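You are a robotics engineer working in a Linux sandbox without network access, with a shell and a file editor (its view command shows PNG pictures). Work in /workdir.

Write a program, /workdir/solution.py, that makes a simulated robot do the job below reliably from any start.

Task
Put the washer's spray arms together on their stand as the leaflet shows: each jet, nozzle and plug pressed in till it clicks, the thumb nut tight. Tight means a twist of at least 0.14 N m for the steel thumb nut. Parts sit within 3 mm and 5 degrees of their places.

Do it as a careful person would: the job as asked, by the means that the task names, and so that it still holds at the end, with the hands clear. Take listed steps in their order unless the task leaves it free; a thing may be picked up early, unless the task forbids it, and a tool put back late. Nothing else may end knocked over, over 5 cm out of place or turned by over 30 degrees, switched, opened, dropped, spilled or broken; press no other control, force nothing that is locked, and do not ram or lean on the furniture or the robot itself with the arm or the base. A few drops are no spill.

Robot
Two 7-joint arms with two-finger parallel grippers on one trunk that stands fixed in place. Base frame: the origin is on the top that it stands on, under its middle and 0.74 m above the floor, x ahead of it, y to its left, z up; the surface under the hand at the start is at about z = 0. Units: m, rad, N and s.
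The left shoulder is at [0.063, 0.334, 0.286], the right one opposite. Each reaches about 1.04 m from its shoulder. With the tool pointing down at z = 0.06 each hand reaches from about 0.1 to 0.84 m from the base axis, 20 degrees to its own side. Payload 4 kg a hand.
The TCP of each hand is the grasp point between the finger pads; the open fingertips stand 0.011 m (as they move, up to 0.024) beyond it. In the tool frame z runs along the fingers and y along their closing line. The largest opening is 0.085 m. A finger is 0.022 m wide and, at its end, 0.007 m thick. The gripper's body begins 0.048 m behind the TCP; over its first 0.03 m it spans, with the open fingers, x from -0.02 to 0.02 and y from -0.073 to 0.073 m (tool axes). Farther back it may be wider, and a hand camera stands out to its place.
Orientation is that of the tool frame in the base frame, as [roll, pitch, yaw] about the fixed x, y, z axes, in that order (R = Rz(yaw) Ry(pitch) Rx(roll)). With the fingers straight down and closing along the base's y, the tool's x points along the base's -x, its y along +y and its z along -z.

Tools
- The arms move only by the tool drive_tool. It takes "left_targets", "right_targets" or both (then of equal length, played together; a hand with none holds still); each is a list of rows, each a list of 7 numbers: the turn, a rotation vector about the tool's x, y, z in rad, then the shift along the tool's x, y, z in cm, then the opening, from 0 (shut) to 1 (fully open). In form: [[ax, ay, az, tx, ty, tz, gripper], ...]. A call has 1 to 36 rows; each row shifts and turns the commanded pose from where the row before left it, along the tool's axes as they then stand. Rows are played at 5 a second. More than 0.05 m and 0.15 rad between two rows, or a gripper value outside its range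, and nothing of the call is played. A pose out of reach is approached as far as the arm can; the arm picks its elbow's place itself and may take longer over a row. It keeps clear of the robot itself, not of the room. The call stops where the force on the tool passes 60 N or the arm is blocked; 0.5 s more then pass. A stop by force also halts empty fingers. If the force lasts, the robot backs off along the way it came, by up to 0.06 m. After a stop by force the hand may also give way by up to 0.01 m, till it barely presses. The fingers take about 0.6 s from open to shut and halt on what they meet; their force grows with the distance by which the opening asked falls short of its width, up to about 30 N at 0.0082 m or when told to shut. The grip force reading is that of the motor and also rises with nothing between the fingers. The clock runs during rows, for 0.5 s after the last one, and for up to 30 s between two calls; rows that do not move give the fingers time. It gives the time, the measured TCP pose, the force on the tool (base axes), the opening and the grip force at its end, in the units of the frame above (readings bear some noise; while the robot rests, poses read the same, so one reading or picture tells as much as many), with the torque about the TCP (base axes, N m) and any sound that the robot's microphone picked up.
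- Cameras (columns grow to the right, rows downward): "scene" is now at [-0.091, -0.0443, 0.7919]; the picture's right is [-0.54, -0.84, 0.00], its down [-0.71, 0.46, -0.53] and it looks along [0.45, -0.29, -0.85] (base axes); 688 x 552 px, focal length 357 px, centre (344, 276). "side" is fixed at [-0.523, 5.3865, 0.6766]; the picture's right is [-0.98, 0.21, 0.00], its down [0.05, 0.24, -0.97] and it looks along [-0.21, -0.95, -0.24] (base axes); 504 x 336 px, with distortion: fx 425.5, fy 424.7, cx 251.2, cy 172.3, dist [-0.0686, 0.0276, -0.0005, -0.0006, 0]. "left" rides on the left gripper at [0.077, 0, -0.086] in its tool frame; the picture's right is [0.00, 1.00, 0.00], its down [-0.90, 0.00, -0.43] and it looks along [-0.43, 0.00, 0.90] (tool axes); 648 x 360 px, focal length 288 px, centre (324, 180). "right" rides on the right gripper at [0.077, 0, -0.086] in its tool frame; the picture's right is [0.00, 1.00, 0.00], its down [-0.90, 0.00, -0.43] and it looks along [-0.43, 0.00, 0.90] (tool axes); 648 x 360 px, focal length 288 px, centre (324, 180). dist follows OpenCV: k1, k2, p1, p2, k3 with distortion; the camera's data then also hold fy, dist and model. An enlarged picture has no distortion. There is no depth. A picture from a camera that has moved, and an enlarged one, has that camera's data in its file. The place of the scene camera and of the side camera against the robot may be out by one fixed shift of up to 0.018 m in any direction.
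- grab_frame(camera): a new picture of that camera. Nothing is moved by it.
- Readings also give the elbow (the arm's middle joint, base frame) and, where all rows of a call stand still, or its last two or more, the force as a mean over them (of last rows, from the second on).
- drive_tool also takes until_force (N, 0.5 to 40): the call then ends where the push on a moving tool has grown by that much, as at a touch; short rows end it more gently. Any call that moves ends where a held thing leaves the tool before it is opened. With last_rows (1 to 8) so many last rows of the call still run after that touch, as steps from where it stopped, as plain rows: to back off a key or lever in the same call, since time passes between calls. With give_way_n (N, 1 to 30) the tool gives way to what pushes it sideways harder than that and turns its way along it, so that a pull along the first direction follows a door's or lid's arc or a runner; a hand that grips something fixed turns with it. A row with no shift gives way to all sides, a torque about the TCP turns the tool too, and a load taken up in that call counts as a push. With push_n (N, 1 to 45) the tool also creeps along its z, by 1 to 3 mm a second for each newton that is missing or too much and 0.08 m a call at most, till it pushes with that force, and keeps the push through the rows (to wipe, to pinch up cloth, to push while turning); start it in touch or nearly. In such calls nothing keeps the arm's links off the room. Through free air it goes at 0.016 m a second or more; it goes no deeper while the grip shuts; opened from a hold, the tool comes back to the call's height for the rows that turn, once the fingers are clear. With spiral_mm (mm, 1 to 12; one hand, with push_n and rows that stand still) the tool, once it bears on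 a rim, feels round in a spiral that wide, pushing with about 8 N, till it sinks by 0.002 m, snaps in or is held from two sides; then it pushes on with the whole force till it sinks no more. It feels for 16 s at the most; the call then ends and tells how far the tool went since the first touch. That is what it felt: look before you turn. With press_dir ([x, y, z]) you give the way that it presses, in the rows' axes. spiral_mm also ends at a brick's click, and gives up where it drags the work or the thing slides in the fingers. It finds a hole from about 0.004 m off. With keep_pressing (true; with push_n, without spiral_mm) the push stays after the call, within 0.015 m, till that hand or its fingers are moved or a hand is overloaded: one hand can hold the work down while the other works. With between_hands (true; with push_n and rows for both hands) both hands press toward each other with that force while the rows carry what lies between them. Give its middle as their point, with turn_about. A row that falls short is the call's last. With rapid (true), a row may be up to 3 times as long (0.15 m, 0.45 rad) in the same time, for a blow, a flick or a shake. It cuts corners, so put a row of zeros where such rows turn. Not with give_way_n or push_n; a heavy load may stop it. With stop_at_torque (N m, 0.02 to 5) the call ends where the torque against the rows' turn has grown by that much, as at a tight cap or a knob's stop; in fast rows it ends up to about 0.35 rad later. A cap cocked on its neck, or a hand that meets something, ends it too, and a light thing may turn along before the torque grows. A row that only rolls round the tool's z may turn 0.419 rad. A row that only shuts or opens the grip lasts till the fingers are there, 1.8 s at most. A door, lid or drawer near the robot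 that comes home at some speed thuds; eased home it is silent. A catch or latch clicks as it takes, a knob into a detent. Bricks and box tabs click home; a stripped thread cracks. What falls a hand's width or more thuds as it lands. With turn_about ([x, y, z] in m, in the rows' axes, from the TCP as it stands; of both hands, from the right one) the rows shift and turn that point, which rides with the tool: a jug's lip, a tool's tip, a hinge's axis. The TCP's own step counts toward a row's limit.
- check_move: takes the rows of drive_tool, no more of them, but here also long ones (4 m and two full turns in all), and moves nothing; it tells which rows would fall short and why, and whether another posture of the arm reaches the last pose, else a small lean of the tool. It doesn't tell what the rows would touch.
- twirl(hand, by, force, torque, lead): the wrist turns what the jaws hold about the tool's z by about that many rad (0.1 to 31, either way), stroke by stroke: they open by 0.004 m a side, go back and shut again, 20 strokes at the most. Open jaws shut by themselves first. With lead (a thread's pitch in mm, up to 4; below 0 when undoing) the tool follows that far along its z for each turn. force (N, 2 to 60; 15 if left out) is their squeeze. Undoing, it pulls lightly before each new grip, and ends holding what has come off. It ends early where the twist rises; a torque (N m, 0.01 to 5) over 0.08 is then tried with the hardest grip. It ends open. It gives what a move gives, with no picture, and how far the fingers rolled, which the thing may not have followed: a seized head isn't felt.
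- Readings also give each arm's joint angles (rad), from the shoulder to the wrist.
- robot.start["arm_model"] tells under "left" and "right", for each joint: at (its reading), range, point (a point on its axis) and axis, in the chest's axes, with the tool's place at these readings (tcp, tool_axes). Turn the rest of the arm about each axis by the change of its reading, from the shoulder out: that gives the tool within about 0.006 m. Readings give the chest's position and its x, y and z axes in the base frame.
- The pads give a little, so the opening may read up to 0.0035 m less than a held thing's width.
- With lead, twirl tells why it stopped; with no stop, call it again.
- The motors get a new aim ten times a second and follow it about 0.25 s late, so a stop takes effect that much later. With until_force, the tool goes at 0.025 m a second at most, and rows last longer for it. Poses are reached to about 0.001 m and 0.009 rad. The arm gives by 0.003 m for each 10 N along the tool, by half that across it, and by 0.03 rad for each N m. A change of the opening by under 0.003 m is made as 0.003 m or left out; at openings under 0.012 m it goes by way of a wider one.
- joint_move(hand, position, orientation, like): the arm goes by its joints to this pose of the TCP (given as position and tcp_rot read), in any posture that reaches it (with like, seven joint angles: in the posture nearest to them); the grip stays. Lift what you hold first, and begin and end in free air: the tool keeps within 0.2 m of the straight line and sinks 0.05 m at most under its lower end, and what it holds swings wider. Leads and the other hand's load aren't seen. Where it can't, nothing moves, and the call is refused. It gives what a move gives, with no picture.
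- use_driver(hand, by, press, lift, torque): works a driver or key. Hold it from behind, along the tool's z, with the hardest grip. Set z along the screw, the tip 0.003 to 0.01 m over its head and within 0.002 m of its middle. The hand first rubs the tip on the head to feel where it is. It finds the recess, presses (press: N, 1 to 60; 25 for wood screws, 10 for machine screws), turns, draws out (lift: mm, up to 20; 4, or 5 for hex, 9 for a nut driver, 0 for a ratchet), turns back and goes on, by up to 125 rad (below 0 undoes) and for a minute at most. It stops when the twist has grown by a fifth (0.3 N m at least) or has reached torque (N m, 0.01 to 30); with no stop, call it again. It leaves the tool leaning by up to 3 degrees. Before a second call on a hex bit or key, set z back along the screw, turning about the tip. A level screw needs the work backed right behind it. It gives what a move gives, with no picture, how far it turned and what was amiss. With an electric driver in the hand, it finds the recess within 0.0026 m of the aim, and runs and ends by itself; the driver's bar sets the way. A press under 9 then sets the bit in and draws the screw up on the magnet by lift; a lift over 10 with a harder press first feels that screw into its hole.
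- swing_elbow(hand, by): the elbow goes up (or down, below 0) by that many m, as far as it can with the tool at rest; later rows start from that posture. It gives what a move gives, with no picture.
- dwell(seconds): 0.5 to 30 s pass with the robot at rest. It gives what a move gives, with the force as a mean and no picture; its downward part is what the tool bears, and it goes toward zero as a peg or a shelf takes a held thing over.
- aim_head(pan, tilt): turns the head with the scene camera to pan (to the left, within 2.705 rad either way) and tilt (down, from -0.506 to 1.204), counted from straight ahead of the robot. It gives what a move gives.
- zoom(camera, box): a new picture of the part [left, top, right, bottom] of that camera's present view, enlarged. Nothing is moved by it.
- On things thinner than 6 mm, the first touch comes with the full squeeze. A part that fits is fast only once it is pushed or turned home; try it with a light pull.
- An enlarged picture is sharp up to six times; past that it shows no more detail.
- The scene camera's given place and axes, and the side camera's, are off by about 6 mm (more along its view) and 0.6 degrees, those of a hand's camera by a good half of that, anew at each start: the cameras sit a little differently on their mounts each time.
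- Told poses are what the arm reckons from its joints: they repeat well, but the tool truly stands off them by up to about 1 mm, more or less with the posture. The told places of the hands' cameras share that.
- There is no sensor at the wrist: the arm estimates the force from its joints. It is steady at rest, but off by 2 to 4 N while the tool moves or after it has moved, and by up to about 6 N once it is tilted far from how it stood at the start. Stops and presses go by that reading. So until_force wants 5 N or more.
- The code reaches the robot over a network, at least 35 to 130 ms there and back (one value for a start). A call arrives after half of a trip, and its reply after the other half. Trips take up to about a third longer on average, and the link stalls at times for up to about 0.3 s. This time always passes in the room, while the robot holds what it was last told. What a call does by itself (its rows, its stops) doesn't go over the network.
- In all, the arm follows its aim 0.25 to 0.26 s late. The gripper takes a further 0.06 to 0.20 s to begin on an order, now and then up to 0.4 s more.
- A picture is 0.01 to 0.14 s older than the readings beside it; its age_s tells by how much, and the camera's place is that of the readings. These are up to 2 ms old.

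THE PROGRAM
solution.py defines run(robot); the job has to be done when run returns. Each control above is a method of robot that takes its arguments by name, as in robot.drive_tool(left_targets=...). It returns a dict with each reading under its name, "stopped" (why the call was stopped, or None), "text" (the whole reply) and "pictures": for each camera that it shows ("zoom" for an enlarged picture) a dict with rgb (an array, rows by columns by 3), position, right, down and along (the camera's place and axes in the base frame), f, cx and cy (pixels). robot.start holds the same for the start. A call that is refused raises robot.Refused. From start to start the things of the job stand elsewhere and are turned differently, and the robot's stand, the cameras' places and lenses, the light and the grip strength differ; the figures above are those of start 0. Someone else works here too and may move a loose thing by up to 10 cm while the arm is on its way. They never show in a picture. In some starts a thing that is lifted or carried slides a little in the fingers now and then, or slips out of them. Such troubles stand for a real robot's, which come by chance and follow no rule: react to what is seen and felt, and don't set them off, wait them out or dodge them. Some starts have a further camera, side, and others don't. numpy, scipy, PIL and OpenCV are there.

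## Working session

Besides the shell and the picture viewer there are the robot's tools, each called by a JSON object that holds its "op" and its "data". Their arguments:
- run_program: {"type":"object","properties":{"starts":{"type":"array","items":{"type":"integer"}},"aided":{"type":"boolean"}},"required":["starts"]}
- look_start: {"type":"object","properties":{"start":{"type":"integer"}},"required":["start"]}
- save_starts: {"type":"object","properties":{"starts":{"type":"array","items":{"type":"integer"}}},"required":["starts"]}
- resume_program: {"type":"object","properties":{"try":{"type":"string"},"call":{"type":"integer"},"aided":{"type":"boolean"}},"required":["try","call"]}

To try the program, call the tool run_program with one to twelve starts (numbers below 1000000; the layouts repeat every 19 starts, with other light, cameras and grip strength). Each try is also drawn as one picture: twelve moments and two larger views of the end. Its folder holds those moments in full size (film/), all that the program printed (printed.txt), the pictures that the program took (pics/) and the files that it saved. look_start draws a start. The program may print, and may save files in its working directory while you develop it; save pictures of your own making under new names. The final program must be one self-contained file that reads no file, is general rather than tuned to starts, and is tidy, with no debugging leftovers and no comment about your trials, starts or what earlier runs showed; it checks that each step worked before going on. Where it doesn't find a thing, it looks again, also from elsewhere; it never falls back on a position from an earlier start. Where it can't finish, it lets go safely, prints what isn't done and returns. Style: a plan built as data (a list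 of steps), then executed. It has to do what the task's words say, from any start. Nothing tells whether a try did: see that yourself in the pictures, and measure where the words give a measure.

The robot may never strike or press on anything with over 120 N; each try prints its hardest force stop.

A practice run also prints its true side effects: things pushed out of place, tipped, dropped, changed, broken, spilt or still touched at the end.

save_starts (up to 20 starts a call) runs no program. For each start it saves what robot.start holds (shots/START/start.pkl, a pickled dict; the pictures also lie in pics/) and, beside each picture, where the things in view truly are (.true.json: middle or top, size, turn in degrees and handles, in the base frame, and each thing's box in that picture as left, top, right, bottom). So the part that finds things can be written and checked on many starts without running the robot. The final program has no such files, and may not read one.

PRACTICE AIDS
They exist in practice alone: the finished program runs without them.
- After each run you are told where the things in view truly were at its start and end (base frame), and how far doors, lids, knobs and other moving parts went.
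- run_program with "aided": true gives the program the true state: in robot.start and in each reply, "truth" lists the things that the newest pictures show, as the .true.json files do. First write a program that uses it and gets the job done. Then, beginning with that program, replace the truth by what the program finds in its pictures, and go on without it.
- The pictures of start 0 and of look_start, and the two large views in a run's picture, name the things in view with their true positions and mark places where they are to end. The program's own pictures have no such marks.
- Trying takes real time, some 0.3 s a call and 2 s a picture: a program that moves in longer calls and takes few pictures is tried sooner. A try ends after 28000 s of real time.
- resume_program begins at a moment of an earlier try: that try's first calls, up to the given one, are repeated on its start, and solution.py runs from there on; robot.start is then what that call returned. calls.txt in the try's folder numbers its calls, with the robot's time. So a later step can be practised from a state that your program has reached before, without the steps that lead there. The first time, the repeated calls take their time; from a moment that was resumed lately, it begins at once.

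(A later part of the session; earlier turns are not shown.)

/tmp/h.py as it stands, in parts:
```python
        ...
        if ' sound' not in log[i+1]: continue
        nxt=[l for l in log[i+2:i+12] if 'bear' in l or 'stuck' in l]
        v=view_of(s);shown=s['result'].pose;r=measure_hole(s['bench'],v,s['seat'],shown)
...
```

```bash
cd /workdir; cat src/60_arm.py src/42_router.py
```

```text
# ---------------------------------------------------------------- one arm

FRAME = np.array([648.0, 360.0])
FOCAL_LENGTH = 288.0


class Setback(Exception):
    """A step did not work this time."""


class Refusal(Setback):
    """The robot did not take a call."""


class Arm:
    """One arm with its hand and camera: plans its ways, drives it and keeps its readings."""

    def __init__(self, robot, side, readings):
        self.robot, self.side, self.readings = robot, side, readings
        chest = Pose(readings["chest position"], np.transpose(readings["chest axes"]))
        self.chain = Chain(readings["arm_model"][side], chest)
        self.foot = drum(Pose((*self.chain.points[0][:2], 0.0)), 0.052, 0.0, self.chain.shoulder[2] + 0.06, 0.006)
        self.mount, self.is_calibrated = CAMERA_MOUNT, False
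        self.aim, self.drift = self.measured(), np.zeros(3)
        self.grip = self.opening = self.width
        self.held = None
        self.clicks = 0
        self.bench = self.other = self.home = None
        self.note_camera(readings["pictures"].get(side))

    # readings

    def reading(self, name):
        return self.readings[f"{self.side}_{name}"]

    def measured(self):
        return Pose(self.reading("position"), Rotation.from_euler("xyz", self.reading("tcp_rot")).as_matrix())

    @property
    def pose(self):
        """Where the tool is, in the frame in which the pictures are measured."""
        return self.aim.shifted(self.drift)

    @property
    def joints(self):
        return np.array(self.reading("joint angles"))

    @property
    def width(self):
        return self.reading("gripper_width")

    @property
    def force(self):
        return np.array(self.reading("force"))

    def call(self, control, **arguments):
        try:
            reply = getattr(self.robot, control)(**arguments)
        except self.robot.Refused as refusal:
            raise Refusal(f"{control} was refused: {refusal}") from refusal
        self.readings.update((key, value) for key, value in reply.items() if key != "pictures")
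        self.clicks += bool(re.search("heard:.*(snap|click)", reply["text"]))
        return reply

    # pictures

    def note_camera(self, picture):
        """The tool's pose as a picture's camera tells it, which is steadier than the tool's own reading."""
        if picture is None:
            return None
        tool = told_pose(picture) * CAMERA_MOUNT.inverse()
        if np.linalg.norm(tool.p - self.aim.p) < 0.005:
            self.drift = tool.p - self.aim.p
        return tool

    def picture(self, box):
        return self.call("zoom", camera=self.side, box=[float(edge) for edge in box])["pictures"]["zoom"]

    def calibrate(self):
        """Find the camera's true place on the hand from the finger pads, wide open and half open."""
        pictures = []
        for opening, box in ((WIDEST, (130, 190, 518, 360)), (0.04, (216, 185, 432, 305))):
            self.set_grip(opening)
            pictures.append((self.picture(box), self.width))
        mount, support = camera_mount(pictures)
        if support > 0.75:
            self.mount, self.is_calibrated = mount, True

    def screen(self):
        """What the robot and its load hide from this hand's camera."""
        hand = finger_solids(self.width) + palm_solids(self.width) + (self.held.solids() if self.held else [])
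        return Solids(moved(hand, self.pose) + self.link_solids() + [self.foot, self.other.foot] + self.other.body())

    def look(self, box):
        picture = self.picture(box)
        return View(picture, self.note_camera(picture) * self.mount, self.screen())

    def frame_pixels(self, pose, points):
        """Where points show in the camera's whole picture with the tool at a pose."""
        local = (pose * self.mount).into(points)
        return FRAME / 2 + FOCAL_LENGTH * local[:, :2] / np.maximum(local[:, 2:], 1e-3)

    def look_at(self, points, border):
        """An enlarged view of the points and of a border round them."""
        points = np.reshape(points, (-1, 3))
        around = (points[:, None] + border * np.vstack([self.pose.R.T, -self.pose.R.T])).reshape(-1, 3)
        pixels = np.clip(self.frame_pixels(self.pose, around), 0.0, FRAME)
        size = FRAME * np.clip((np.ptp(pixels, axis=0) / FRAME).max(), 1 / 6, 1.0)
        corner = np.clip((pixels.min(0) + pixels.max(0) - size) / 2, 0.0, FRAME - size)
        return self.look((*corner, *(corner + size)))

    # room

    def link_solids(self, pose=None):
        """The arm's links as they stand, or as they would with the tool at a pose."""
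        links = self.chain.links(self.joints if pose is None else self.chain.posture(pose))[1]
        return [rod(a - 0.03 * unit(b - a), b + 0.03 * unit(b - a), radius) for a, b, radius in links]

    def body(self, pose=None):
        hand = finger_solids(self.width) + palm_solids(self.width) + wrist_solids()
        return moved(hand, pose or self.pose) + self.link_solids(pose)

    def obstacles(self, extra=(), other_at=None):
        """What the hand, and what the arm's links, have to keep off."""
        shared = self.bench.solids() + list(extra) + [self.other.foot] + moved(self.other.body(other_at), Pose(), 0.015)
        return Solids(shared + [self.foot]), Solids(shared)

    def ease(self, pose, solids):
        """How far the joints are from their ends at a pose, in rad; below zero where the arm cannot take it."""
        joints = self.chain.posture(pose)
        slack = self.chain.slack(joints)
        if slack > 0 and solids.clearance(*link_balls(self.chain.links(joints)[1])) < 0.012:
            return -1.0
        return slack

    # motion

    def rows(self, poses):
        rows, last = [], self.pose
        for pose in poses:
            step = last.inverse() * pose
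            rows.append([float(x) for x in (*turn_of(step.R), *(100 * step.p), min(1.0, self.grip / WIDEST))])
            last = pose
        return rows

    def drive(self, poses, **options):
        """Play poses as rows. Tells why the arm stopped short, or None."""
        for first in range(0, len(poses), 36):
            some = poses[first:first + 36]
            reply = self.call("drive_tool", **{f"{self.side}_targets": self.rows(some)}, **options)
            self.aim = some[-1].shifted(-self.drift)
            stopped = reply["stopped"] or ("out of reach" if "out of reach" in reply["text"] else None)
            if stopped:
                self.resume()
                return stopped
        return None

    def resume(self):
        """Take up the tool's pose after a call that ended somewhere else than its rows."""
        measured = self.measured()
        self.aim = Pose(measured.p, measured.R if self.aim.apart(measured)[1] > 0.012 else self.aim.R)

    def move(self, poses):
        stopped = self.drive(poses)
        if stopped:
            raise Setback(f"the {self.side} arm was stopped: {stopped}")

    def slide(self, goal, step=0.045):
        self.move(straight(self.pose, goal, step))

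    def feel(self, goal, force, step=0.004):
        """Go straight to a goal, or as far as to a touch. Tells how far short of the goal the tool is."""
        self.drive(straight(self.pose, goal, step), until_force=force)
        return float(np.linalg.norm(self.measured().p + self.drift - goal.p))

    def bear_down(self, point, course, steering):
        """Push a point of the tool down step by step, and yield how far it has sunk and the force that it meets.
        `course` tells from the way gone under load, and from the load, how far aside the point is to be; what the arm
        yields sideways is made up for, and `steering` is the share of a miss that each step corrects."""
        start, origin, rest = self.pose, self.measured().out(point), self.force[2]
        give, trim = self.chain.give(self.joints, point)[:, 2], np.zeros(3)
        down = touch = 0.0
        while down < 0.06:
            gone, load = self.measured().out(point) - origin, max(self.force[2] - rest, 0.0)
            yield -gone[2], load
            touch = gone[2] if load < 2 else touch
            aside = course(touch - gone[2], load)
            trim = np.clip(trim + steering * (aside - gone) * (load > 2), -0.003, 0.003)
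            down += 0.001 + 1.5 * give[2] * (load > 1.5)
            self.slide(start.shifted((aside + trim - give * load) * LEVEL - down * UP))

    @contextlib.contextmanager
    def under_load(self):
        """While the arm yields to a load, take the tool to be where it is measured, not where it is told to be."""
        aim, drift = self.aim, self.drift
        self.aim = Pose(self.measured().p, aim.R)
        try:
            yield
        finally:
            self.aim, self.drift = aim, drift

        self.grip = opening
        self.move([self.pose])
        self.opening = max(self.width, opening)

    def swing(self, way):
        """Go by the joints from stop to stop, in shorter legs where one is refused. Tells whether the tool arrived."""
        stops = way[::-1]
        while stops:
            pose, joints = stops.pop()
            aim = pose.shifted(-self.drift)
            try:
                reply = self.call("joint_move", hand=self.side, position=aim.p.tolist(), like=joints.tolist(),
                                  orientation=Rotation.from_matrix(aim.R).as_euler("xyz").tolist())
            except Refusal:
                if np.abs(joints - self.joints).max() < 0.6:
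                    return False
                halfway = (joints + self.joints) / 2
                stops += [(pose, joints), (self.chain.forward(halfway)[0], halfway)]
                continue
            self.aim = aim
            if reply["stopped"]:
                self.resume()
                raise Setback(f"the {self.side} arm was stopped: {reply['stopped']}")
        return True

    def travel(self, goal, opening=None, extra=()):
        """Go to a goal by a safe way, with the fingers at `opening`. False if there is no such way."""
        if opening is not None and self.opening > opening:
            self.set_grip(opening)
        router = Router(self.chain, self.opening, self.held, *self.obstacles(extra))
        if router.is_straight(self.joints, self.pose, goal):
            self.slide(goal)
        else:
            start, ways = self.aim, itertools.islice(router.ways(self.joints, self.pose, goal), 4)
            if not any(self.aim is start and self.swing(way) for way in ways):
                return False
        if opening is not None and self.grip < opening:
            self.set_grip(opening)
        return True

    def can_slide(self, goal):
        reply = self.call("check_move", **{f"{self.side}_targets": self.rows(straight(self.pose, goal))})
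        return "fall short" not in reply["text"]

    def take_bench(self, bench):
        """Note the bench, and choose a home: a high pose beside the work, as far out as the walls allow."""
        self.bench, shoulder, furniture = bench, self.chain.shoulder, Solids(bench.furniture())
        for bearing in math.copysign(1, shoulder[1]) * np.linspace(1.3, -0.2, 7):
            self.home = Pose(shoulder + 0.29 * heading(bearing), tool_axes(bearing)).at_height(0.39)
            if hand_gap(self.home, WIDEST, furniture) > 0.025:
                break

    @property
    def is_parked(self):
        return self.pose.is_near(self.home, 0.02, 0.2)

    def park(self):
        return self.is_parked or self.travel(self.home)

    def take_turn(self):
        """Have the other arm make room."""
        if not (self.other.park() or (self.park() and self.other.park())):
            raise Setback(f"the {self.other.side} arm finds no way out of the work")
# ---------------------------------------------------------------- finding a way for an arm

WAY_GAP, WAY_HEIGHT = 0.012, 0.05


def hand_gap(pose, opening, solids, load=None):
    """The least gap between the hand with its load and the solids, or the table under all but the fingers."""
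    clusters = hand_balls(round(opening * 1000)) + ([] if load is None else [(load.points, 0.0)])
    gap = min(pose.out(points)[:, 2].min() - radius for points, radius in clusters[1:])
    for points, radius in clusters:
        if gap < 0:
            break
        gap = min(gap, solids.clearance(pose.out(points), radius))
    return gap


class Router:
    """Finds ways, as stops between which all joints turn evenly, on which arm, hand and load keep in the clear."""

    def __init__(self, chain, opening, load, for_hand, for_links):
        self.chain, self.opening, self.load, self.for_hand, self.for_links = chain, opening, load, for_hand, for_links
        self.lowest = np.vstack([hand_balls(round(opening * 1000))[0][0]] + ([load.points] if load else []))

    def gap(self, pose):
        return hand_gap(pose, self.opening, self.for_hand, self.load)

    def room(self, joints):
        """The tool's pose in a posture; and the gaps round the hand, under it and round the links."""
        tool, links = self.chain.links(joints)
        return tool, np.array([self.gap(tool), tool.out(self.lowest)[:, 2].min(),
                               self.for_links.clearance(*link_balls(links))])

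    def is_straight(self, joints, start, goal):
        """Whether the tool may simply go straight to a goal close by."""
        posture = self.chain.posture(goal)
        if posture is None or np.abs(posture - joints).max() > 0.6 or not start.is_near(goal, 0.06, 0.6):
            return False
        least = min(0.004, self.gap(start) - 0.0005, self.gap(goal) - 0.0005)
        return all(self.gap(pose) >= least for pose in straight(start, goal, 0.006, 0.04))

    def is_free(self, first, last):
        """Whether there is room between two postures: near them as much as they have, and more farther on."""
        tools = [self.chain.forward(first + share * (last - first))[0] for share in np.linspace(0, 1, 5)]
        length = sum(np.dot(a.apart(b), (1.0, 0.2)) for a, b in zip(tools, tools[1:]))
        ends = [self.room(first), self.room(last)]
        shares = (1 - np.cos(math.pi * ticks(length + 0.05, 0.014))) / 2
        for share in itertools.chain(*(shares[k::4] for k in (2, 0, 1, 3))):
            tool, gaps = self.room(first + share * (last - first))
            needs = [room - 0.001 + np.linalg.norm(tool.p - end.p) * np.array([0.06, 0.3, 0.0]) for end, room in ends]
            if np.any(gaps < np.min(needs + [(WAY_GAP, WAY_HEIGHT, WAY_GAP)], axis=0)):
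                return False
        return True

    def stops(self, poses):
        """Those of the poses at which the arm may stop on its way, each with its posture."""
        postures = [(pose, self.chain.posture(pose)) for pose in poses]
        return [(pose, joints) for pose, joints in postures
                if self.chain.slack(joints) > 0.12 and self.room(joints)[1].min() > 0.003]

    def stops_over(self, pose):
        inward = unit(self.chain.shoulder - pose.p) * LEVEL
        return self.stops([pose.raised(height) for height in (0.035, 0.08, 0.14, 0.22)]
                          + [pose.shifted(-0.08 * pose.R[:, 2]), pose.shifted(0.1 * UP + 0.08 * inward)])

    def stops_between(self, first, last):
        """Stops with the fingers down, high over the bench."""
        poses = []
        for share, roll_share, (radius, height) in itertools.product(
                (0.0, 0.5, 1.0), (0.0, 1.0), ((0.45, 0.22), (0.3, 0.3), (0.45, 0.38))):
            bearing = self.chain.sense * (first[0] + share * (last[0] - first[0]))
            roll = self.chain.sense * (first[6] + roll_share * (last[6] - first[6]))
            poses.append(Pose(self.chain.shoulder + radius * heading(bearing), tool_axes(bearing + roll)).at_height(height))
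        return self.stops(poses)

    def ways(self, joints, start, goal):
        """Ways from a posture, in which the tool is at `start`, to a goal; the quickest first."""
        first, last = (start, joints), (goal, self.chain.posture(goal))
        if last[1] is None or self.gap(goal) < 0:
            return
        choices = [[[]] + [[stop] for stop in stops] for stops in (
            self.stops_over(start), self.stops_between(joints, last[1]), self.stops_over(goal))]
        ways = [list(zip([first, *up, *across, *down], [*up, *across, *down, last]))
                for up, across, down in itertools.product(*choices)]
        verdicts = {}
        for way in sorted(ways, key=lambda legs: sum(0.3 + np.abs(b[1] - a[1]).max() for a, b in legs)):
            for a, b in sorted(way, key=lambda leg: verdicts.get((leg[0][0], leg[1][0]), 0.5)):
                if (a[0], b[0]) not in verdicts:
                    verdicts[a[0], b[0]] = self.is_free(a[1], b[1])
                if not verdicts[a[0], b[0]]:
                    break
            else:
                yield [stop for a, b in way for stop in self.pieces(a[1], b[1]) + [b]]

    def pieces(self, first, last):
        """Stops that part a long swing, so that the tool never strays far from a straight line."""
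        for count in itertools.count(1):
            postures = np.linspace(first, last, 2 * count + 1)
            tools = [self.chain.forward(joints)[0] for joints in postures]
            strays = np.array([b.p - (a.p + c.p) / 2 for a, b, c in zip(tools[::2], tools[1::2], tools[2::2])])
            if np.linalg.norm(strays, axis=1).max() < 0.15 and strays[:, 2].min() > -0.035:
                return list(zip(tools, postures))[2:-1:2]
```

```bash
cd /workdir; cat src/70_scout.py src/34_fit.py; cat dev/env.py; cat /tmp/mock/all0.txt
```

```text
# ---------------------------------------------------------------- looking round

SURVEY_BOXES = ((0, 0, 396, 220), (252, 0, 648, 220))


class Scout:
    """Takes the hands' cameras over the bench, and notes what they show."""

    def __init__(self, bench, arms):
        self.bench, self.arms = bench, arms
        self.kinds = KINDS

    def outlooks(self, arms, points, height, twist):
        """Poses in which a camera looks down from a height, each with its arm and the points that it would show."""
        pitch = height / 3.6
        targets = np.unique(np.round(points[:, :2] / pitch), axis=0) * pitch
        fixed = self.bench.furniture() + [arm.foot for arm in self.arms]
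        for arm in arms:
            for_hand, for_links = arm.obstacles(other_at=arm.other.home)
            for target, yaw in itertools.product(targets, twist + np.arange(8) * math.pi / 4):
                axes = tool_axes(yaw, 0.27)
                pose = Pose((*(target - 0.06 * height * heading(yaw)[:2]), height) - axes @ CAMERA_MOUNT.p, axes)
                if arm.ease(pose, for_links) > 0.3 and hand_gap(pose, arm.opening, for_hand) > 0.02:
                    eye, (u, v) = pose.out(CAMERA_MOUNT.p), arm.frame_pixels(pose, points).T
                    shown = (np.abs(u - FRAME[0] / 2) < 260) & (v > 22) & (v < 198)
                    if shown.any():
                        shown[shown] = ~Solids(fixed + arm.link_solids(pose)).hide(eye, points[shown], 0.012)
                        yield arm, pose, shown

    def views_of(self, points, height, twist=0.0, least=0.008, arms=None):
        """Go from outlook to outlook, the most telling first, till the points are seen; yields the views of each."""
        outlooks, unseen = list(self.outlooks(arms or self.arms, points, height, twist)), np.ones(len(points), bool)

        def worth(outlook):
            arm, pose, shown = outlook
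            distance, angle = arm.pose.apart(pose)
            return np.sum(shown & unseen) / (1 + 0.4 * distance + 0.08 * angle + 0.3 * (not arm.other.is_parked))

        while outlooks:
            outlooks.sort(key=worth)
            arm, pose, shown = outlooks.pop()
            if np.sum(shown & unseen) <= least * len(points):
                return
            arm.take_turn()
            if not arm.travel(pose):
                outlooks = [o for o in outlooks if o[0] is not arm or not o[1].is_near(pose, 0.15, 0.4)]
                continue
            if not arm.is_calibrated and not arm.held:
                arm.calibrate()
            if arm.is_calibrated:
                unseen &= ~shown
                yield [arm.look(box) for box in SURVEY_BOXES]

    def area(self, low=WORK_AREA[0], high=WORK_AREA[1], cell=0.04):
        """Points spread over a part of the work place, but for those under the furniture."""
        points = self.bench.stand.out(Chart(np.add(low, cell / 2), high, cell).points(0.01).reshape(-1, 3))
        solids = Solids(self.bench.furniture() + [arm.foot for arm in self.arms])
        return points[(solids.distances(points).min(0) > 0) & self.bench.holds(points)]

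    def place_stand(self):
        """Measure the stand with a hand's camera. Tells whether that worked."""
        bench = self.bench
        for twist in (0.0, 0.4):
            for views in self.views_of(self.area(-PLATE_HALF, PLATE_HALF), 0.43, twist):
                starts = scan(STAND, [bench.stand], views, (0.036, 0.036, 0), 0.003, count=3)
                stand = best_fit(STAND, starts, views, freedom((0.01, 0.01, 0.0002), (0.0003, 0.0003, 0.03)))
                if stand.support > 0.3 and stand.seen > 0.6:
                    bench.stand = flat_pose(*stand.pose.p[:2], stand.pose.yaw)
                    return True
        return False

    def take_in(self, views, focus=None):
        for view in views:
            Survey(view, self.bench).take_in(self.kinds, focus)

    def survey(self, wanted):
        """Look over the work place; its rim only if parts are still missing."""
        for low, high in ((WORK_AREA[0] + 0.09, WORK_AREA[1] - 0.11), WORK_AREA):
            for views in self.views_of(self.area(low, high), 0.45, least=0.025):
                self.take_in(views)
            if all(len(self.bench.of_kind(kind)) >= wanted.count(kind) for kind in wanted):
                return

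    def calibrate(self):
        """See to it that the camera of each arm is calibrated, over the bench."""
        for arm in self.arms:
            if not arm.is_calibrated:
                self.take_in(next(self.views_of(self.area(), 0.36, arms=[arm]), []))

    def search(self, kind, count=1, near=None):
        """Look round a place, or else everywhere, from other sides and closer by, till so many loose parts of a kind
        are known."""
        rounds = [(self.area(), 0.42, 0.4), (self.area(cell=0.03), 0.28, 0.0), (self.area(cell=0.03), 0.33, 0.4)]
        if near is not None:
            middle = self.bench.stand.into(near)[:2]
            rounds = [(self.area(middle - 0.14, middle + 0.14, 0.02), 0.36, 0.0)]
        for points, height, twist in rounds:
            for views in self.views_of(points, height, twist):
                self.take_in(views)
                if len(self.bench.of_kind(kind)) >= count:
                    return
# ---------------------------------------------------------------- fitting shapes to pictures

Fit = namedtuple("Fit", "pose support seen state")


def freedom(shift, rotation=(0.0, 0.0, 0.0), axes=np.eye(3)):
    """How far a pose may be off along and about three axes, as the columns of a matrix of twists."""
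    twists = np.zeros((6, 6))
    twists[:3, :3], twists[3:, 3:] = axes * shift, axes * rotation
    return twists


def twisted(pose, twist):
    return Pose(pose.p + twist[:3], turn(twist[3:]) @ pose.R)


def visible_edges(shape, pose, view, screen):
    """The edge points in a view: their places, pixels, normals in the picture and weights; and the share in view."""
    points, tangents, weights = shape.edges(pose.into(view.eye.p))
    points = pose.out(points)
    pixels = view.pixels(points)
    runs = view.pixels(points + 0.0005 * tangents @ pose.R.T) - pixels
    keep = view.holds(pixels, 3.0) & (view.eye.into(points)[:, 2] > 0.02)
    for solids in (view.screen, screen):
        if solids is not None and keep.any():
            keep[keep] = ~solids.hide(view.eye.p, points[keep] + 0.001 * unit(view.eye.p - points[keep]))
    lengths = np.linalg.norm(runs, axis=1) * np.maximum(view.eye.into(points)[:, 2], 0.02) / view.f / 0.0005
    weights = weights * np.minimum(lengths, 1.0)
    normals = unit(runs[keep])[:, ::-1] * (1.0, -1.0)
    return points[keep], pixels[keep], normals, weights[keep], weights[keep].sum() / (weights.sum() + 1e-9)


def edge_candidates(view, pixels, normals, reach):
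    """Offsets along each normal at which the colour changes sharply, and how much each counts (0 to 1)."""
    offsets = np.arange(-reach - 2.0, reach + 3.0)
    middles = pixels[:, None] + offsets[:, None] * normals[:, None]
    along = normals[:, None, ::-1] * (1.0, -1.0)
    profiles = sum(view.sample(view.smooth, middles + k * along) for k in (-1.5, 0.0, 1.5)) / 3
    slopes = np.linalg.norm(profiles[:, 2:] - profiles[:, :-2], axis=2) / 2
    before, here, after = slopes[:, :-2], slopes[:, 1:-1], slopes[:, 2:]
    is_peak = (here >= before) & (here > after)
    places = offsets[2:-2] + 0.5 * (before - after) / np.minimum(before - 2 * here + after, -1e-6) * is_peak
    strengths = here ** 4 / (here ** 4 + view.faint ** 4) * is_peak
    return places, strengths * np.sqrt(here / (ndimage.maximum_filter1d(here, 9, axis=1) + 1e-6))


def fit(sights, pose, twists, screen=None, start=None, reaches=(8, 4, 3, 2)):
    """The pose near `pose` in which the shapes lie best on their views' edges; `sights` pairs shapes and views.
    Also tells the share of the edges that were found, the share that was in view and how much of each twist it took."""
    now = start or pose
    state = np.linalg.lstsq(twists, np.concatenate([now.p - pose.p, turn_of(now.R @ pose.R.T)]), rcond=None)[0]
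    for reach in reaches:
        rows, seen = [], 0.0
        for shape, view in sights:
            points, pixels, normals, weights, share = visible_edges(shape, now, view, screen)
            seen = max(seen, share)
            if len(points) < 4:
                continue
            motions = twists[:3].T[:, None] + np.cross(twists[3:].T[:, None], points - now.p)
            slopes = np.einsum("kni,ni->nk", view.pixels(points + 0.01 * motions) - pixels, normals) / 0.01
            noise = math.hypot(0.4, 0.00006 / view.pixel_size(points.mean(0)))
            rows.append((slopes, *edge_candidates(view, pixels, normals, reach), weights,
                         np.full(len(points), noise), np.full(len(points), 1 / (1 + weights.sum() / 60))))
        if not rows:
            return Fit(now, 0.0, 0.0, state)
        slopes, places, strengths, weights, noise, thinning = (np.concatenate(column) for column in zip(*rows))
        step, every = np.zeros(len(state)), np.arange(len(slopes))
        for width in np.geomspace(0.6 * reach, 0.3 * reach, 4):
            misses = places - (slopes @ step)[:, None]
            merits = strengths * np.exp(-0.5 * (misses / np.maximum(width, 1.5 * noise)[:, None]) ** 2)
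            best = merits.argmax(1)
            trust = merits[every, best] * weights * thinning / noise ** 2
            knowledge = slopes.T @ (slopes * trust[:, None]) + np.eye(len(state))
            step = np.linalg.solve(knowledge, slopes.T @ (trust * places[every, best]) - state)
        state += step
        now = twisted(pose, twists @ state)
    support = float(merits[every, best] @ weights / weights.sum())
    return Fit(now, support, seen, state)


def lattice(reach, step, axes=np.eye(3)):
    """Shifts on a grid that reaches so far along each of three axes."""
    ticks_along = [step * np.arange(-math.floor(r / step + 0.5), math.floor(r / step + 0.5) + 1) for r in reach]
    return np.stack(np.meshgrid(*ticks_along), -1).reshape(-1, 3) @ axes.T


def scan(shape, poses, views, reach, step, screen=None, axes=np.eye(3), count=1):
    """The few of the poses, each shifted over a grid, whose edges agree best with the views', best first."""
    shifts, found = lattice(reach, step, axes), []
    for pose in poses:
        scores, total = np.zeros(len(shifts)), 1e-9
        for view in views:
            points, _, normals, weights, _ = visible_edges(shape, pose, view, screen)
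            if len(points) < 4:
                continue
            stride = math.ceil(len(points) / 200)
            points, normals, weights = points[::stride], normals[::stride], stride * weights[::stride]
            field, scale = view.edge_field(step / view.pixel_size(points.mean(0)))
            pixels = (view.pixels(points + shifts[:, None]) + 0.5) * scale - 0.5
            doubled = np.column_stack([normals[:, 0] ** 2 - normals[:, 1] ** 2, 2 * normals[:, 0] * normals[:, 1]])
            scores += np.einsum("kni,ni->k", view.sample(field, pixels, cv2.BORDER_CONSTANT), doubled * weights[:, None])
            total += weights.sum()
        for _ in range(count):
            best = scores.argmax()
            found.append((scores[best] / total, pose.shifted(shifts[best])))
            scores[np.linalg.norm(shifts - shifts[best], axis=1) < 2.5 * step] = -1e9
    return [pose for _, pose in sorted(found, key=lambda entry: -entry[0])[:count]]


def best_fit(shape, starts, views, twists, screen=None, reaches=(6, 4, 3, 2), prior=None, size_doubt=0.007):
    """The best supported of the fits from several starts; each is its own prior unless one is given.
    How large a shape looks tells little of its distance, so a shift along the line of sight is fitted and left out."""
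    sights, fits = [(shape, view) for view in views], []
    for start in starts:
        blur = np.concatenate([size_doubt * (start.p - views[0].eye.p), np.zeros(3)])
        result = fit(sights, prior or start, np.column_stack([twists, blur]), screen, start, reaches)
        fits.append(result._replace(pose=result.pose.shifted(-blur[:3] * result.state[-1])))
    return max(fits, key=lambda result: result.support * math.sqrt(min(result.seen, 0.5))
               * math.exp(-0.02 * result.state @ result.state if prior else 0.0))
import glob,pickle,json,time,sys
from PIL import Image
for _f in sorted(glob.glob('/workdir/src/*.py')): exec(compile(open(_f).read(),_f,'exec'))
np.set_printoptions(precision=3,suppress=True,linewidth=170)
def start(s): return pickle.load(open(f'/workdir/shots/{s}/start.pkl','rb'))
def sheet(ims,cols,out='/workdir/pics/m.png'):
    h=max(i.shape[0] for i in ims);w=max(i.shape[1] for i in ims);W=np.zeros((h*((len(ims)+cols-1)//cols),w*cols,3),np.uint8)
    for k,i in enumerate(ims):
        if i.ndim==2:i=np.dstack([i]*3)
        W[k//cols*h:k//cols*h+i.shape[0],k%cols*w:k%cols*w+i.shape[1]]=np.clip(i,0,255)
    Image.fromarray(W).save(out)
def overlay(view,items,gain=1.5,up=1,crop=None):
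    im=cv2.resize(np.clip(view.rgb*gain,0,255).astype(np.uint8),None,fx=up,fy=up,interpolation=cv2.INTER_CUBIC);allp=[]
    for it in items:
        shape,pose=it[:2];_,px,n,w,_=visible_edges(shape,pose,view,it[2] if len(it)>2 else None);allp.append(px)
        for (u,v),ww in zip((px+.5)*up-.5,w): im[int(round(v)),int(round(u))]=(255,0,255) if ww>.6 else (0,255,255)
    if crop:
        px=np.vstack(allp)*up;c=(px.min(0)+px.max(0))/2;x0=int(np.clip(c[0]-crop[0]/2,0,im.shape[1]-crop[0]));y0=int(np.clip(c[1]-crop[1]/2,0,im.shape[0]-crop[1]));im=im[y0:y0+crop[1],x0:x0+crop[0]]
    return im
def residuals(shape,pose,view,screen=None,reach=3):
    pts,px,n,w,_=visible_edges(shape,pose,view,screen)
    if len(pts)<1: return pts,px,n,w,np.zeros(0),np.zeros(0)
    pl,st=edge_candidates(view,px,n,reach);m=st*np.exp(-.5*(pl/(.6*reach))**2);b=m.argmax(1);e=np.arange(len(b))
    return pts,px,n,w,pl[e,b],m[e,b]
def bundle(build,x0,sig,iters=(6,4,3,3,2,2),verbose=True,fsc=.5):
    """build(x)->[(shape,pose,view,screen)]; x: dict; sig: dict of prior sigmas. Point identity via nearest 3D match."""
    from scipy.spatial import cKDTree
    names=list(sig);x=dict(x0)
    for reach in iters:
        base=build(x);R=[residuals(*b,reach=reach) for b in base];J=[]
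        for k in names:
            h=sig[k]*0.01;x2=dict(x);x2[k]+=h;col=[]
            for b,r in zip(build(x2),R):
                if len(r[0])==0: continue
                p2=b[1].out(b[0].edges(b[1].into(b[2].eye.p))[0]);d,i=cKDTree(p2).query(r[0]);dv=((b[2].pixels(p2[i])-r[1])*r[2]).sum(1)/0.01
                dv[d>0.0003]=0;col.append(dv)
            J.append(np.concatenate(col))
        J=np.array(J).T;res=np.concatenate([r[4] for r in R]);w0=np.concatenate([r[3]*r[5] for r in R]);st=np.array([(x[k]-x0[k])/sig[k] for k in names]);d=np.zeros(len(names))
        for _ in range(5):
            w=w0/(1+((res-J@d)/max(fsc,reach*.25))**2)/.5**2*.3;H=J.T@(J*w[:,None])+np.eye(len(names));d=np.linalg.solve(H,J.T@(w*res)-st)
        for k,dd in zip(names,d): x[k]+=dd*sig[k]
    sd=np.sqrt(np.diag(np.linalg.inv(H)))
    if verbose: print(' '.join('%s=%.2f(%.2f)'%(k,x[k],s*sig[k]) for k,s in zip(names,sd) if k[0]!='_'),'| rms %.2f sup %.2f'%(np.sqrt(np.average((res-J@d)**2,weights=w)),w0.sum()/np.concatenate([r[3] for r in R]).sum()))
    return x
def P6(x,k): return Pose(np.array([x[k+c] for c in 'xyz'])/1000,turn(np.radians([x[k+c] for c in 'abc'])))
def add6(x,sig,k,sp,sr):
    for c in 'xyz': x[k+c]=0.;sig[k+c]=sp
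    for c in 'abc': x[k+c]=0.;sig[k+c]=sr
class _U(pickle.Unpickler):
    def persistent_load(s,k): return None if k[0]=='none' else globals()[k[1]] if k[0]=='cls' else next(x for x in KINDS if x.name==k[1])
def states(run,tags=None):
    run=glob.glob(f'/workdir/runs/{run}*')[0]
    with open(run+'/states.pkl','rb') as f:
        while True:
            try: d=_U(f).load()
            except EOFError: return
            if tags is None or d['tag'] in tags: d['run']=run;yield d
def view_of(d):
    v=d['view'];rgb=np.array(Image.open(zooms(d['run'])[getattr(v,'pic',d['pic'])]))
    return View(dict(rgb=rgb,f=v.f,cx=v.centre[0]+.5,cy=v.centre[1]+.5),v.eye,v.screen)
def zooms(run): return sorted(glob.glob(glob.glob(run if run[0]=='/' else f'/workdir/runs/{run}*')[0]+'/pics/*_zoom.png'),key=lambda f:int(f.split('/')[-1].split('_')[0]))
def mocked(name):
    with open('/tmp/mock/%s.pkl'%name,'rb') as f:
        while True:
            try: yield _U(f).load()
            except EOFError: return
def why(P,move):
    arm,(fh,fl)=move.arm,P.obstacles[move.arm]
    if arm.chain.slack(arm.chain.posture(move.pose))<.06: return 'reach'
    if arm.ease(move.pose,fl)<.06: return 'links'
    if hand_gap(move.pose,move.opening,fh)<.0003: return 'hand'
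    if arm.ease(move.hover,fl)<.06: return 'uplinks'
    if len(move.watch) and fh.hide(move.hover.out(arm.mount.p),move.watch).any(): return 'view'
    return 'ok' if P.strain(move) is not None else 'gap'
from collections import Counter
def ptxt(p): y,l=yaw_and_lean(p);return '%s yaw %.0f lean %.0f'%(np.round(p.p*1000),math.degrees(y),math.degrees(l))
2 0 OK calls 416 clock 837 cpu 86 slips 0 moves 3 {}
```

```bash
cd /workdir; python - <<'E'
s=open('/tmp/h.py').read()
s=s.replace("nxt=[l for l in log[i+2:i+12] if 'bear' in l or 'stuck' in l]","nxt=[l for l in log[i+2:i+14] if 'bear' in l or 'stuck' in l]+['x x x x x','x x x x x']")
open('/tmp/h.py','w').write(s)
E
time python /tmp/h.py
```

```text
1 44 blue sup 0.77 seen 0.76 [ 0.  -0.1] sz -0.8 9 7.3:12 True
1 49 blue sup 0.82 seen 0.75 [ 0.1 -0.1] sz -1.0 9 7.5:12 True
1 56 blue sup 0.75 seen 0.75 [ 0.  -0.1] sz -1.3 8 6.8:13 True
1 63 blue sup 0.57 seen 0.61 [1.3 1.9] sz -2.1 4 1.6:6 RIM
1 64 blue sup 0.92 seen 0.36 [1.4 2. ] sz -0.4 4 1.2:5 RIM
1 65 blue sup 0.89 seen 0.32 [1.7 2. ] sz -0.5 3 1.3:6 RIM
1 66 blue sup 0.91 seen 0.33 [0.6 1.8] sz -0.8 1 x RIM
1 69 blue sup 0.84 seen 0.85 [-0.1  0.3] sz -2.5 9 7.5:12 True
1 75 oran sup 0.82 seen 0.77 [0.1 0. ] sz -0.8 8 7.5:12 True
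1 82 oran sup 0.77 seen 0.66 [ 0.1 -0.1] sz -1.7 9 7.1:12 True
1 89 blac sup 0.78 seen 0.79 [-0.1 -0.4] sz -1.3 10 7.0:14 True
1 96 blac sup 0.71 seen 0.77 [ 0.1 -0. ] sz -1.3 11 8.7:14 True
1 108 red  sup 0.63 seen 1.00 [-1.   0.1] sz -3.1 9 6.2:12 True
1 117 red  sup 0.76 seen 0.87 [-0.5  0.2] sz -1.6 10 8.6:12 True
1 123 red  sup 0.67 seen 1.00 [0.1 0. ] sz -2.9 8 6.7:12 True
1 130 red  sup 0.83 seen 0.84 [-0.1 -0. ] sz -1.3 9 6.3:13 True
2 34 blue sup 0.81 seen 0.79 [-0.1 -0.1] sz -1.8 8 7.3:12 True
2 39 blue sup 0.83 seen 0.73 [-0.1  0.1] sz -1.5 8 7.0:12 True
2 45 blue sup 0.64 seen 0.71 [-0.2  0.1] sz -1.0 8 6.8:12 True
2 51 blue sup 0.70 seen 0.49 [ 0.1 -0.2] sz -2.2 9 7.8:12 True
2 58 oran sup 0.86 seen 0.81 [0.  0.1] sz -0.8 11 8.3:12 True
2 68 oran sup 0.81 seen 0.77 [ 0. -0.] sz -1.5 9 7.4:12 True
2 73 blac sup 0.77 seen 0.85 [-0.2 -0.1] sz -2.3 8 6.2:14 True
2 80 blac sup 0.70 seen 0.42 [ 1.5 -2.6] sz -0.5 9 8.2:12 True
2 91 red  sup 0.55 seen 0.45 [2.1 2.1] sz 0.3 10 7.2:14 False
2 96 red  sup 0.67 seen 1.00 [0.3 0.1] sz -2.6 9 6.9:12 True
2 101 red  sup 0.78 seen 0.88 [-0.2  0. ] sz -2.1 7 5.9:12 True
2 108 red  sup 0.74 seen 0.82 [-0.   0.4] sz -0.4 10 6.2:13(1.5,-0.4) True
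2 116 red  sup 0.78 seen 0.92 [ 0.1 -0.2] sz -1.4 8 6.5:14 True
2 122 red  sup 0.73 seen 0.88 [-0.1  0.1] sz -0.0 9 6.9:14 True
5 32 blue sup 0.82 seen 0.81 [ 0.1 -0.2] sz -2.0 9 7.5:12 True
5 39 blue sup 0.78 seen 0.80 [ 0.2 -0.3] sz -2.1 9 7.2:12 True
5 45 blue sup 0.82 seen 0.77 [0.2 0.2] sz -0.9 9 7.1:13 True
5 51 blue sup 0.79 seen 0.69 [ 0.2 -0.1] sz -2.0 9 7.6:13 True
5 57 oran sup 0.57 seen 0.67 [-2.6  0.8] sz -0.5 10 7.5:13 True
5 63 oran sup 0.79 seen 0.81 [-0.   0.2] sz -2.2 9 7.2:12 True
5 68 blac sup 0.75 seen 0.76 [-0.2  0.5] sz -1.2 9 6.5:12 True
5 73 blac sup 0.75 seen 0.76 [0.1 0. ] sz -0.8 9 6.8:14 True
5 92 red  sup 0.79 seen 0.93 [-0.2 -0.2] sz -1.8 7 4.9:12 True
5 100 red  sup 0.72 seen 0.88 [0.3 0.1] sz -1.9 9 6.8:14 True
5 106 red  sup 0.51 seen 0.80 [ 0.9 -2. ] sz -0.1 8 5.1:13(1.5,-0.3) False
5 111 red  sup 0.75 seen 0.77 [-0.2  0.1] sz 1.8 10 6.3:14 True
6 33 blue sup 0.84 seen 0.80 [-0.1 -0.3] sz -2.0 10 6.7:12 True
6 40 blue sup 0.93 seen 0.71 [ 0.1 -0.2] sz 1.6 9 7.4:14 True
6 46 blue sup 0.89 seen 0.75 [-0.  -0.2] sz -2.0 11 7.4:14 True
6 52 blue sup 0.92 seen 0.66 [0.2 0.2] sz 0.5 8 7.3:12 True
6 63 oran sup 0.98 seen 0.43 [ 0. -0.] sz -0.7 10 9.7:12 True
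6 70 oran sup 0.87 seen 0.74 [0. 0.] sz -0.6 9 7.2:13 True
6 76 blac sup 0.82 seen 0.76 [0.2 0.2] sz -0.6 11 8.3:14 True
6 82 blac sup 0.78 seen 0.83 [-0.2 -1.8] sz -1.7 11 9.3:14(-0.3,-1.5) True
6 94 red  sup 0.76 seen 0.75 [ 0.  -0.2] sz -1.2 9 7.0:12 True
6 103 red  sup 0.72 seen 0.95 [-0.1 -0.3] sz -2.0 8 5.6:12 True
6 109 red  sup 0.70 seen 0.82 [-0. -0.] sz 0.2 10 4.8:13 True
6 116 red  sup 0.81 seen 0.82 [2.6 2.5] sz 1.3 2 1.3:4 RIM
6 117 red  sup 0.89 seen 0.83 [-0.1  0.1] sz -0.3 8 5.7:12 True
real	0m15.372s
user	0m7.252s
sys	0m2.989s
```

View /workdir/pics/m.png

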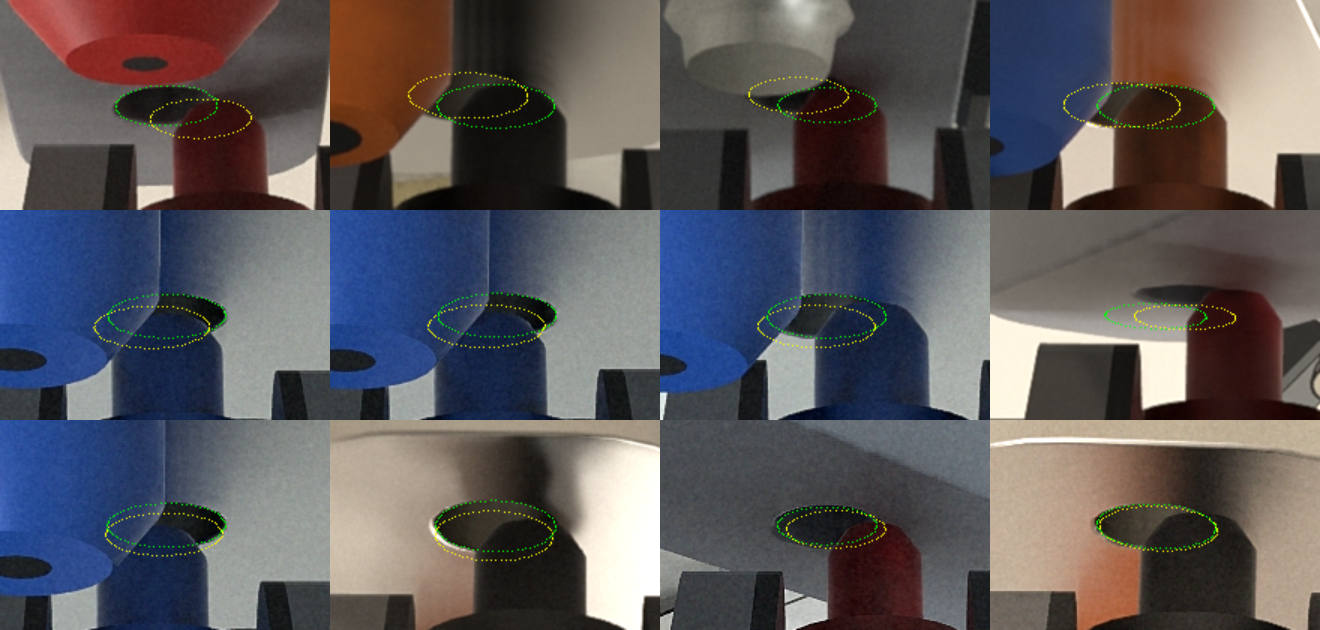

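```bash
cd /workdir; cat src/30_solids.py | sed -n 1,98p; sed -n 1,111p src/20_view.py
```

```text
# ---------------------------------------------------------------- solids

Solid = namedtuple("Solid", "pose half is_round margin")


def block(frame, low, high, margin=0.0):
    """A box between two corners of a frame."""
    low, high = np.array(low, float), np.array(high, float)
    return Solid(Pose(frame.out((low + high) / 2), frame.R), np.abs(high - low) / 2, False, margin)


def drum(frame, radius, bottom, top, margin=0.0):
    """A cylinder round a frame's z."""
    centre = frame.out((0.0, 0.0, (bottom + top) / 2))
    return Solid(Pose(centre, frame.R), np.array([radius, radius, (top - bottom) / 2]), True, margin)


def rod(a, b, radius, margin=0.0):
    a, b = np.array(a, float), np.array(b, float)
    return drum(axis_pose(a, b - a), radius, 0.0, np.linalg.norm(b - a), margin)


def moved(solids, frame, margin=0.0):
    return [solid._replace(pose=frame * solid.pose, margin=solid.margin + margin) for solid in solids]


def corners(solid):
    """Points whose convex hull is the solid."""
    if solid.is_round:
        rim = [(math.cos(a), math.sin(a)) for a in np.arange(16) * math.pi / 8]
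    else:
        rim = list(itertools.product((-1, 1), repeat=2))
    return solid.pose.out(np.array([(x, y, z) for x, y in rim for z in (-1, 1)]) * solid.half)


def surface(solid, spacing):
    """Points spread over the surface of a solid."""
    ticks = [np.linspace(-h, h, max(2, math.ceil(2 * h / spacing) + 1)) for h in solid.half]
    if solid.is_round:
        radius = solid.half[0]
        angles = np.linspace(0, 2 * math.pi, max(8, math.ceil(2 * math.pi * radius / spacing)), endpoint=False)
        points = [(radius * math.cos(a), radius * math.sin(a), z) for a in angles for z in ticks[2]]
        points += [(0.0, 0.0, ticks[2][0]), (0.0, 0.0, ticks[2][-1])]
    else:
        points = np.stack(np.meshgrid(*ticks), -1).reshape(-1, 3)
        points = points[np.isclose(np.abs(points), solid.half).any(1)]
    return solid.pose.out(points)


class Solids:
    """A set of solids, to measure distances to and to test lines of sight against."""

    def __init__(self, solids):
        self.members = list(solids)
        self.origins = np.array([s.pose.p for s in solids]).reshape(-1, 3)
        self.axes = np.array([s.pose.R for s in solids]).reshape(-1, 3, 3)
        self.halves = np.array([s.half for s in solids]).reshape(-1, 3)
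        self.is_round = np.array([s.is_round for s in solids], bool)
        self.margins = np.array([s.margin for s in solids])

    def distances(self, points, which=slice(None)):
        """Solids by points: the distance between them, less the solid's margin."""
        local = (points[None] - self.origins[which, None]) @ self.axes[which]
        over = np.abs(local) - self.halves[which, None]
        is_round = self.is_round[which]
        radial = np.hypot(local[is_round, :, 0], local[is_round, :, 1]) - self.halves[which][is_round, :1]
        over[is_round, :, 0], over[is_round, :, 1] = radial, -1.0
        outside = np.maximum(over, 0.0)
        depth = np.minimum(np.maximum(np.maximum(over[..., 0], over[..., 1]), over[..., 2]), 0.0)
        return np.sqrt(np.einsum("ijk,ijk->ij", outside, outside)) + depth - self.margins[which, None]

    def clearance(self, points, radii=0.0, enough=0.03):
        """The least gap between balls and the solids; no more than `enough` is told."""
        middle = (points.min(0) + points.max(0)) / 2
        reach = (np.linalg.norm(points - middle, axis=1) + radii).max()
        near = self.distances(middle[None])[:, 0] < reach + enough
        return min(enough, (self.distances(points, near) - radii).min()) if near.any() else enough

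    def hide(self, eye, points, grow=0.0):
        """Which of the points cannot be seen from `eye`."""
        rays = np.reshape(points, (-1, 3)) - eye
        hidden = np.zeros(len(rays), bool)
        offsets, sizes = self.origins - eye, np.linalg.norm(self.halves, axis=1) + abs(grow)
        shares = np.clip(offsets @ rays.T / np.sum(rays * rays, 1), 0.0, 1.0)
        misses = np.sum(offsets * offsets, 1)[:, None] - shares * (2 * offsets @ rays.T - shares * np.sum(rays * rays, 1))
        for index in np.flatnonzero((misses < sizes[:, None] ** 2).any(1)):
            axes, half = self.axes[index], self.halves[index] + grow
            start, ray = -offsets[index] @ axes, rays @ axes + 1e-12
            first, second = (-half - start) / ray, (half - start) / ray
            enter, leave = np.minimum(first, second), np.maximum(first, second)
            if self.is_round[index]:
                a, b = ray[:, 0] ** 2 + ray[:, 1] ** 2, ray[:, :2] @ start[:2]
                square = b * b - a * (start[:2] @ start[:2] - half[0] ** 2)
                root = np.sign(square) * np.sqrt(np.abs(square))
                enter[:, :2], leave[:, :2] = ((-b - root) / a)[:, None], ((-b + root) / a)[:, None]
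            enter = np.maximum(np.maximum(enter[:, 0], enter[:, 1]), np.maximum(enter[:, 2], 0.0))
            hidden |= enter < np.minimum(np.minimum(leave[:, 0], leave[:, 1]), np.minimum(leave[:, 2], 1.0))
        return hidden.reshape(np.shape(points)[:-1])
# ---------------------------------------------------------------- pictures

CAMERA_MOUNT = Pose((0.077, 0.0, -0.086), np.column_stack(
    [(0.0, 1.0, 0.0), unit((-0.903, 0.0, -0.43)), unit((-0.43, 0.0, 0.903))]))


def told_pose(picture):
    """A picture's camera frame as the robot tells it: x right, y down, z along the view."""
    u, _, vt = np.linalg.svd(np.column_stack([picture["right"], picture["down"], picture["along"]]))
    return Pose(picture["position"], u @ vt)


class View:
    """A picture, the camera that took it, and the solids that screen a part of the room from it."""

    def __init__(self, picture, eye, screen=None):
        self.rgb = np.asarray(picture["rgb"])[..., :3].astype(np.float32)
        self.height, self.width = self.rgb.shape[:2]
        self.f = float(picture["f"])
        self.centre = np.array([picture["cx"], picture["cy"]], float) - 0.5
        self.eye, self.screen = eye, screen
        self.smooth = cv2.GaussianBlur(self.rgb, (0, 0), 0.8)
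        self.log = np.log(self.smooth + 6.0)
        grain = np.median(np.linalg.norm(self.smooth[::3, 2:] - self.smooth[::3, :-2], axis=2)) / 2
        self.faint = max(2.0, 2.2 * float(grain))
        self.fields = {}

    def pixels(self, points):
        local = self.eye.into(points)
        return self.centre + self.f * local[..., :2] / np.maximum(local[..., 2:], 1e-3)

    def rays(self, pixels):
        flat = (np.asarray(pixels, float) - self.centre) / self.f
        return np.concatenate([flat, np.ones_like(flat[..., :1])], -1) @ self.eye.R.T

    def on_plane(self, pixels, z):
        rays = self.rays(pixels)
        return self.eye.p + rays * (z - self.eye.p[2]) / np.minimum(rays[..., 2:], -1e-3)

    def holds(self, pixels, border=1.0):
        u, v = pixels[..., 0], pixels[..., 1]
        return (u >= border) & (u <= self.width - 1 - border) & (v >= border) & (v <= self.height - 1 - border)

    def pixel_size(self, point):
        """The length in the room that one pixel spans at that point."""
        return float(self.eye.into(point)[2]) / self.f

    def sample(self, image, pixels, border=cv2.BORDER_REPLICATE):
        """The values of an image of this view at pixels given as rows by columns by 2."""
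        pixels = np.clip(pixels, -1e4, 1e4).astype(np.float32)
        return cv2.remap(image, pixels[..., 0], pixels[..., 1], cv2.INTER_LINEAR, borderMode=border)

    def cover(self, solids):
        """The mask of the pixels in which any of the solids shows."""
        mask = np.zeros((self.height, self.width), np.uint8)
        frame = np.float32([(-1, -1), (self.width, -1), (self.width, self.height), (-1, self.height)])
        for solid in solids:
            points = corners(solid)
            depths = self.eye.into(points)[:, 2] - 0.01
            ahead, behind = points[depths > 0], points[depths <= 0]
            if len(ahead):
                shares = depths[depths > 0, None] / (depths[depths > 0, None] - depths[depths <= 0])
                cuts = ahead[:, None] + shares[..., None] * (behind - ahead[:, None])
                outline = cv2.convexHull(self.pixels(np.vstack([ahead, cuts.reshape(-1, 3)])).astype(np.float32))
                area, outline = cv2.intersectConvexConvex(outline, frame)
                if area > 0:
                    cv2.fillConvexPoly(mask, np.round(outline).astype(np.int32), 1)
        return mask > 0

    def seen_from(self, frame, screen):
        """This view with its camera given in another frame."""
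        view = copy.copy(self)
        view.eye, view.screen = frame.inverse() * self.eye, screen
        return view

    def edge_field(self, blur):
        """The edges' directions, as cosine and sine of the doubled angle, smeared over about `blur` pixels;
        and the scale of that image."""
        level = max(0, round(math.log2(max(blur, 1.0) / 2.0)))
        if level not in self.fields:
            scale = 0.5 ** level
            small = cv2.resize(self.smooth, None, fx=scale, fy=scale, interpolation=cv2.INTER_AREA)
            gx, gy = (cv2.Sobel(small, cv2.CV_32F, dx, 1 - dx) / 8 for dx in (1, 0))
            xx, xy, yy = (gx * gx).sum(2), (gx * gy).sum(2), (gy * gy).sum(2)
            field = np.dstack([xx - yy, 2 * xy]) / (xx + yy + (2 * self.faint) ** 2)[..., None]
            self.fields[level] = cv2.GaussianBlur(field, (0, 0), 0.9), scale
        return self.fields[level]


class Chart:
    """A level grid of square cells; rows run along x, columns along y."""

    def __init__(self, low, high, cell):
        self.low, self.cell = np.array(low[:2], float), cell
        self.shape = tuple(np.maximum(np.ceil((np.array(high[:2]) - self.low) / cell), 1).astype(int))

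    def points(self, z):
        return self.place(np.stack(np.indices(self.shape), -1), z)

    def cells(self, points):
        return np.clip(np.round((points[..., :2] - self.low) / self.cell).astype(int), 0, np.array(self.shape) - 1)

    def place(self, cells, z):
        xy = self.low + self.cell * np.asarray(cells, float)
        return np.concatenate([xy, np.full_like(xy[..., :1], z)], -1)


def shades(log_rgb):
    """Brightness, red against blue, and green against both, of colours given as logarithms."""
    red, green, blue = np.moveaxis(log_rgb, -1, 0)
    return (red + green + blue) / 3, red - blue, green - (red + blue) / 2
```

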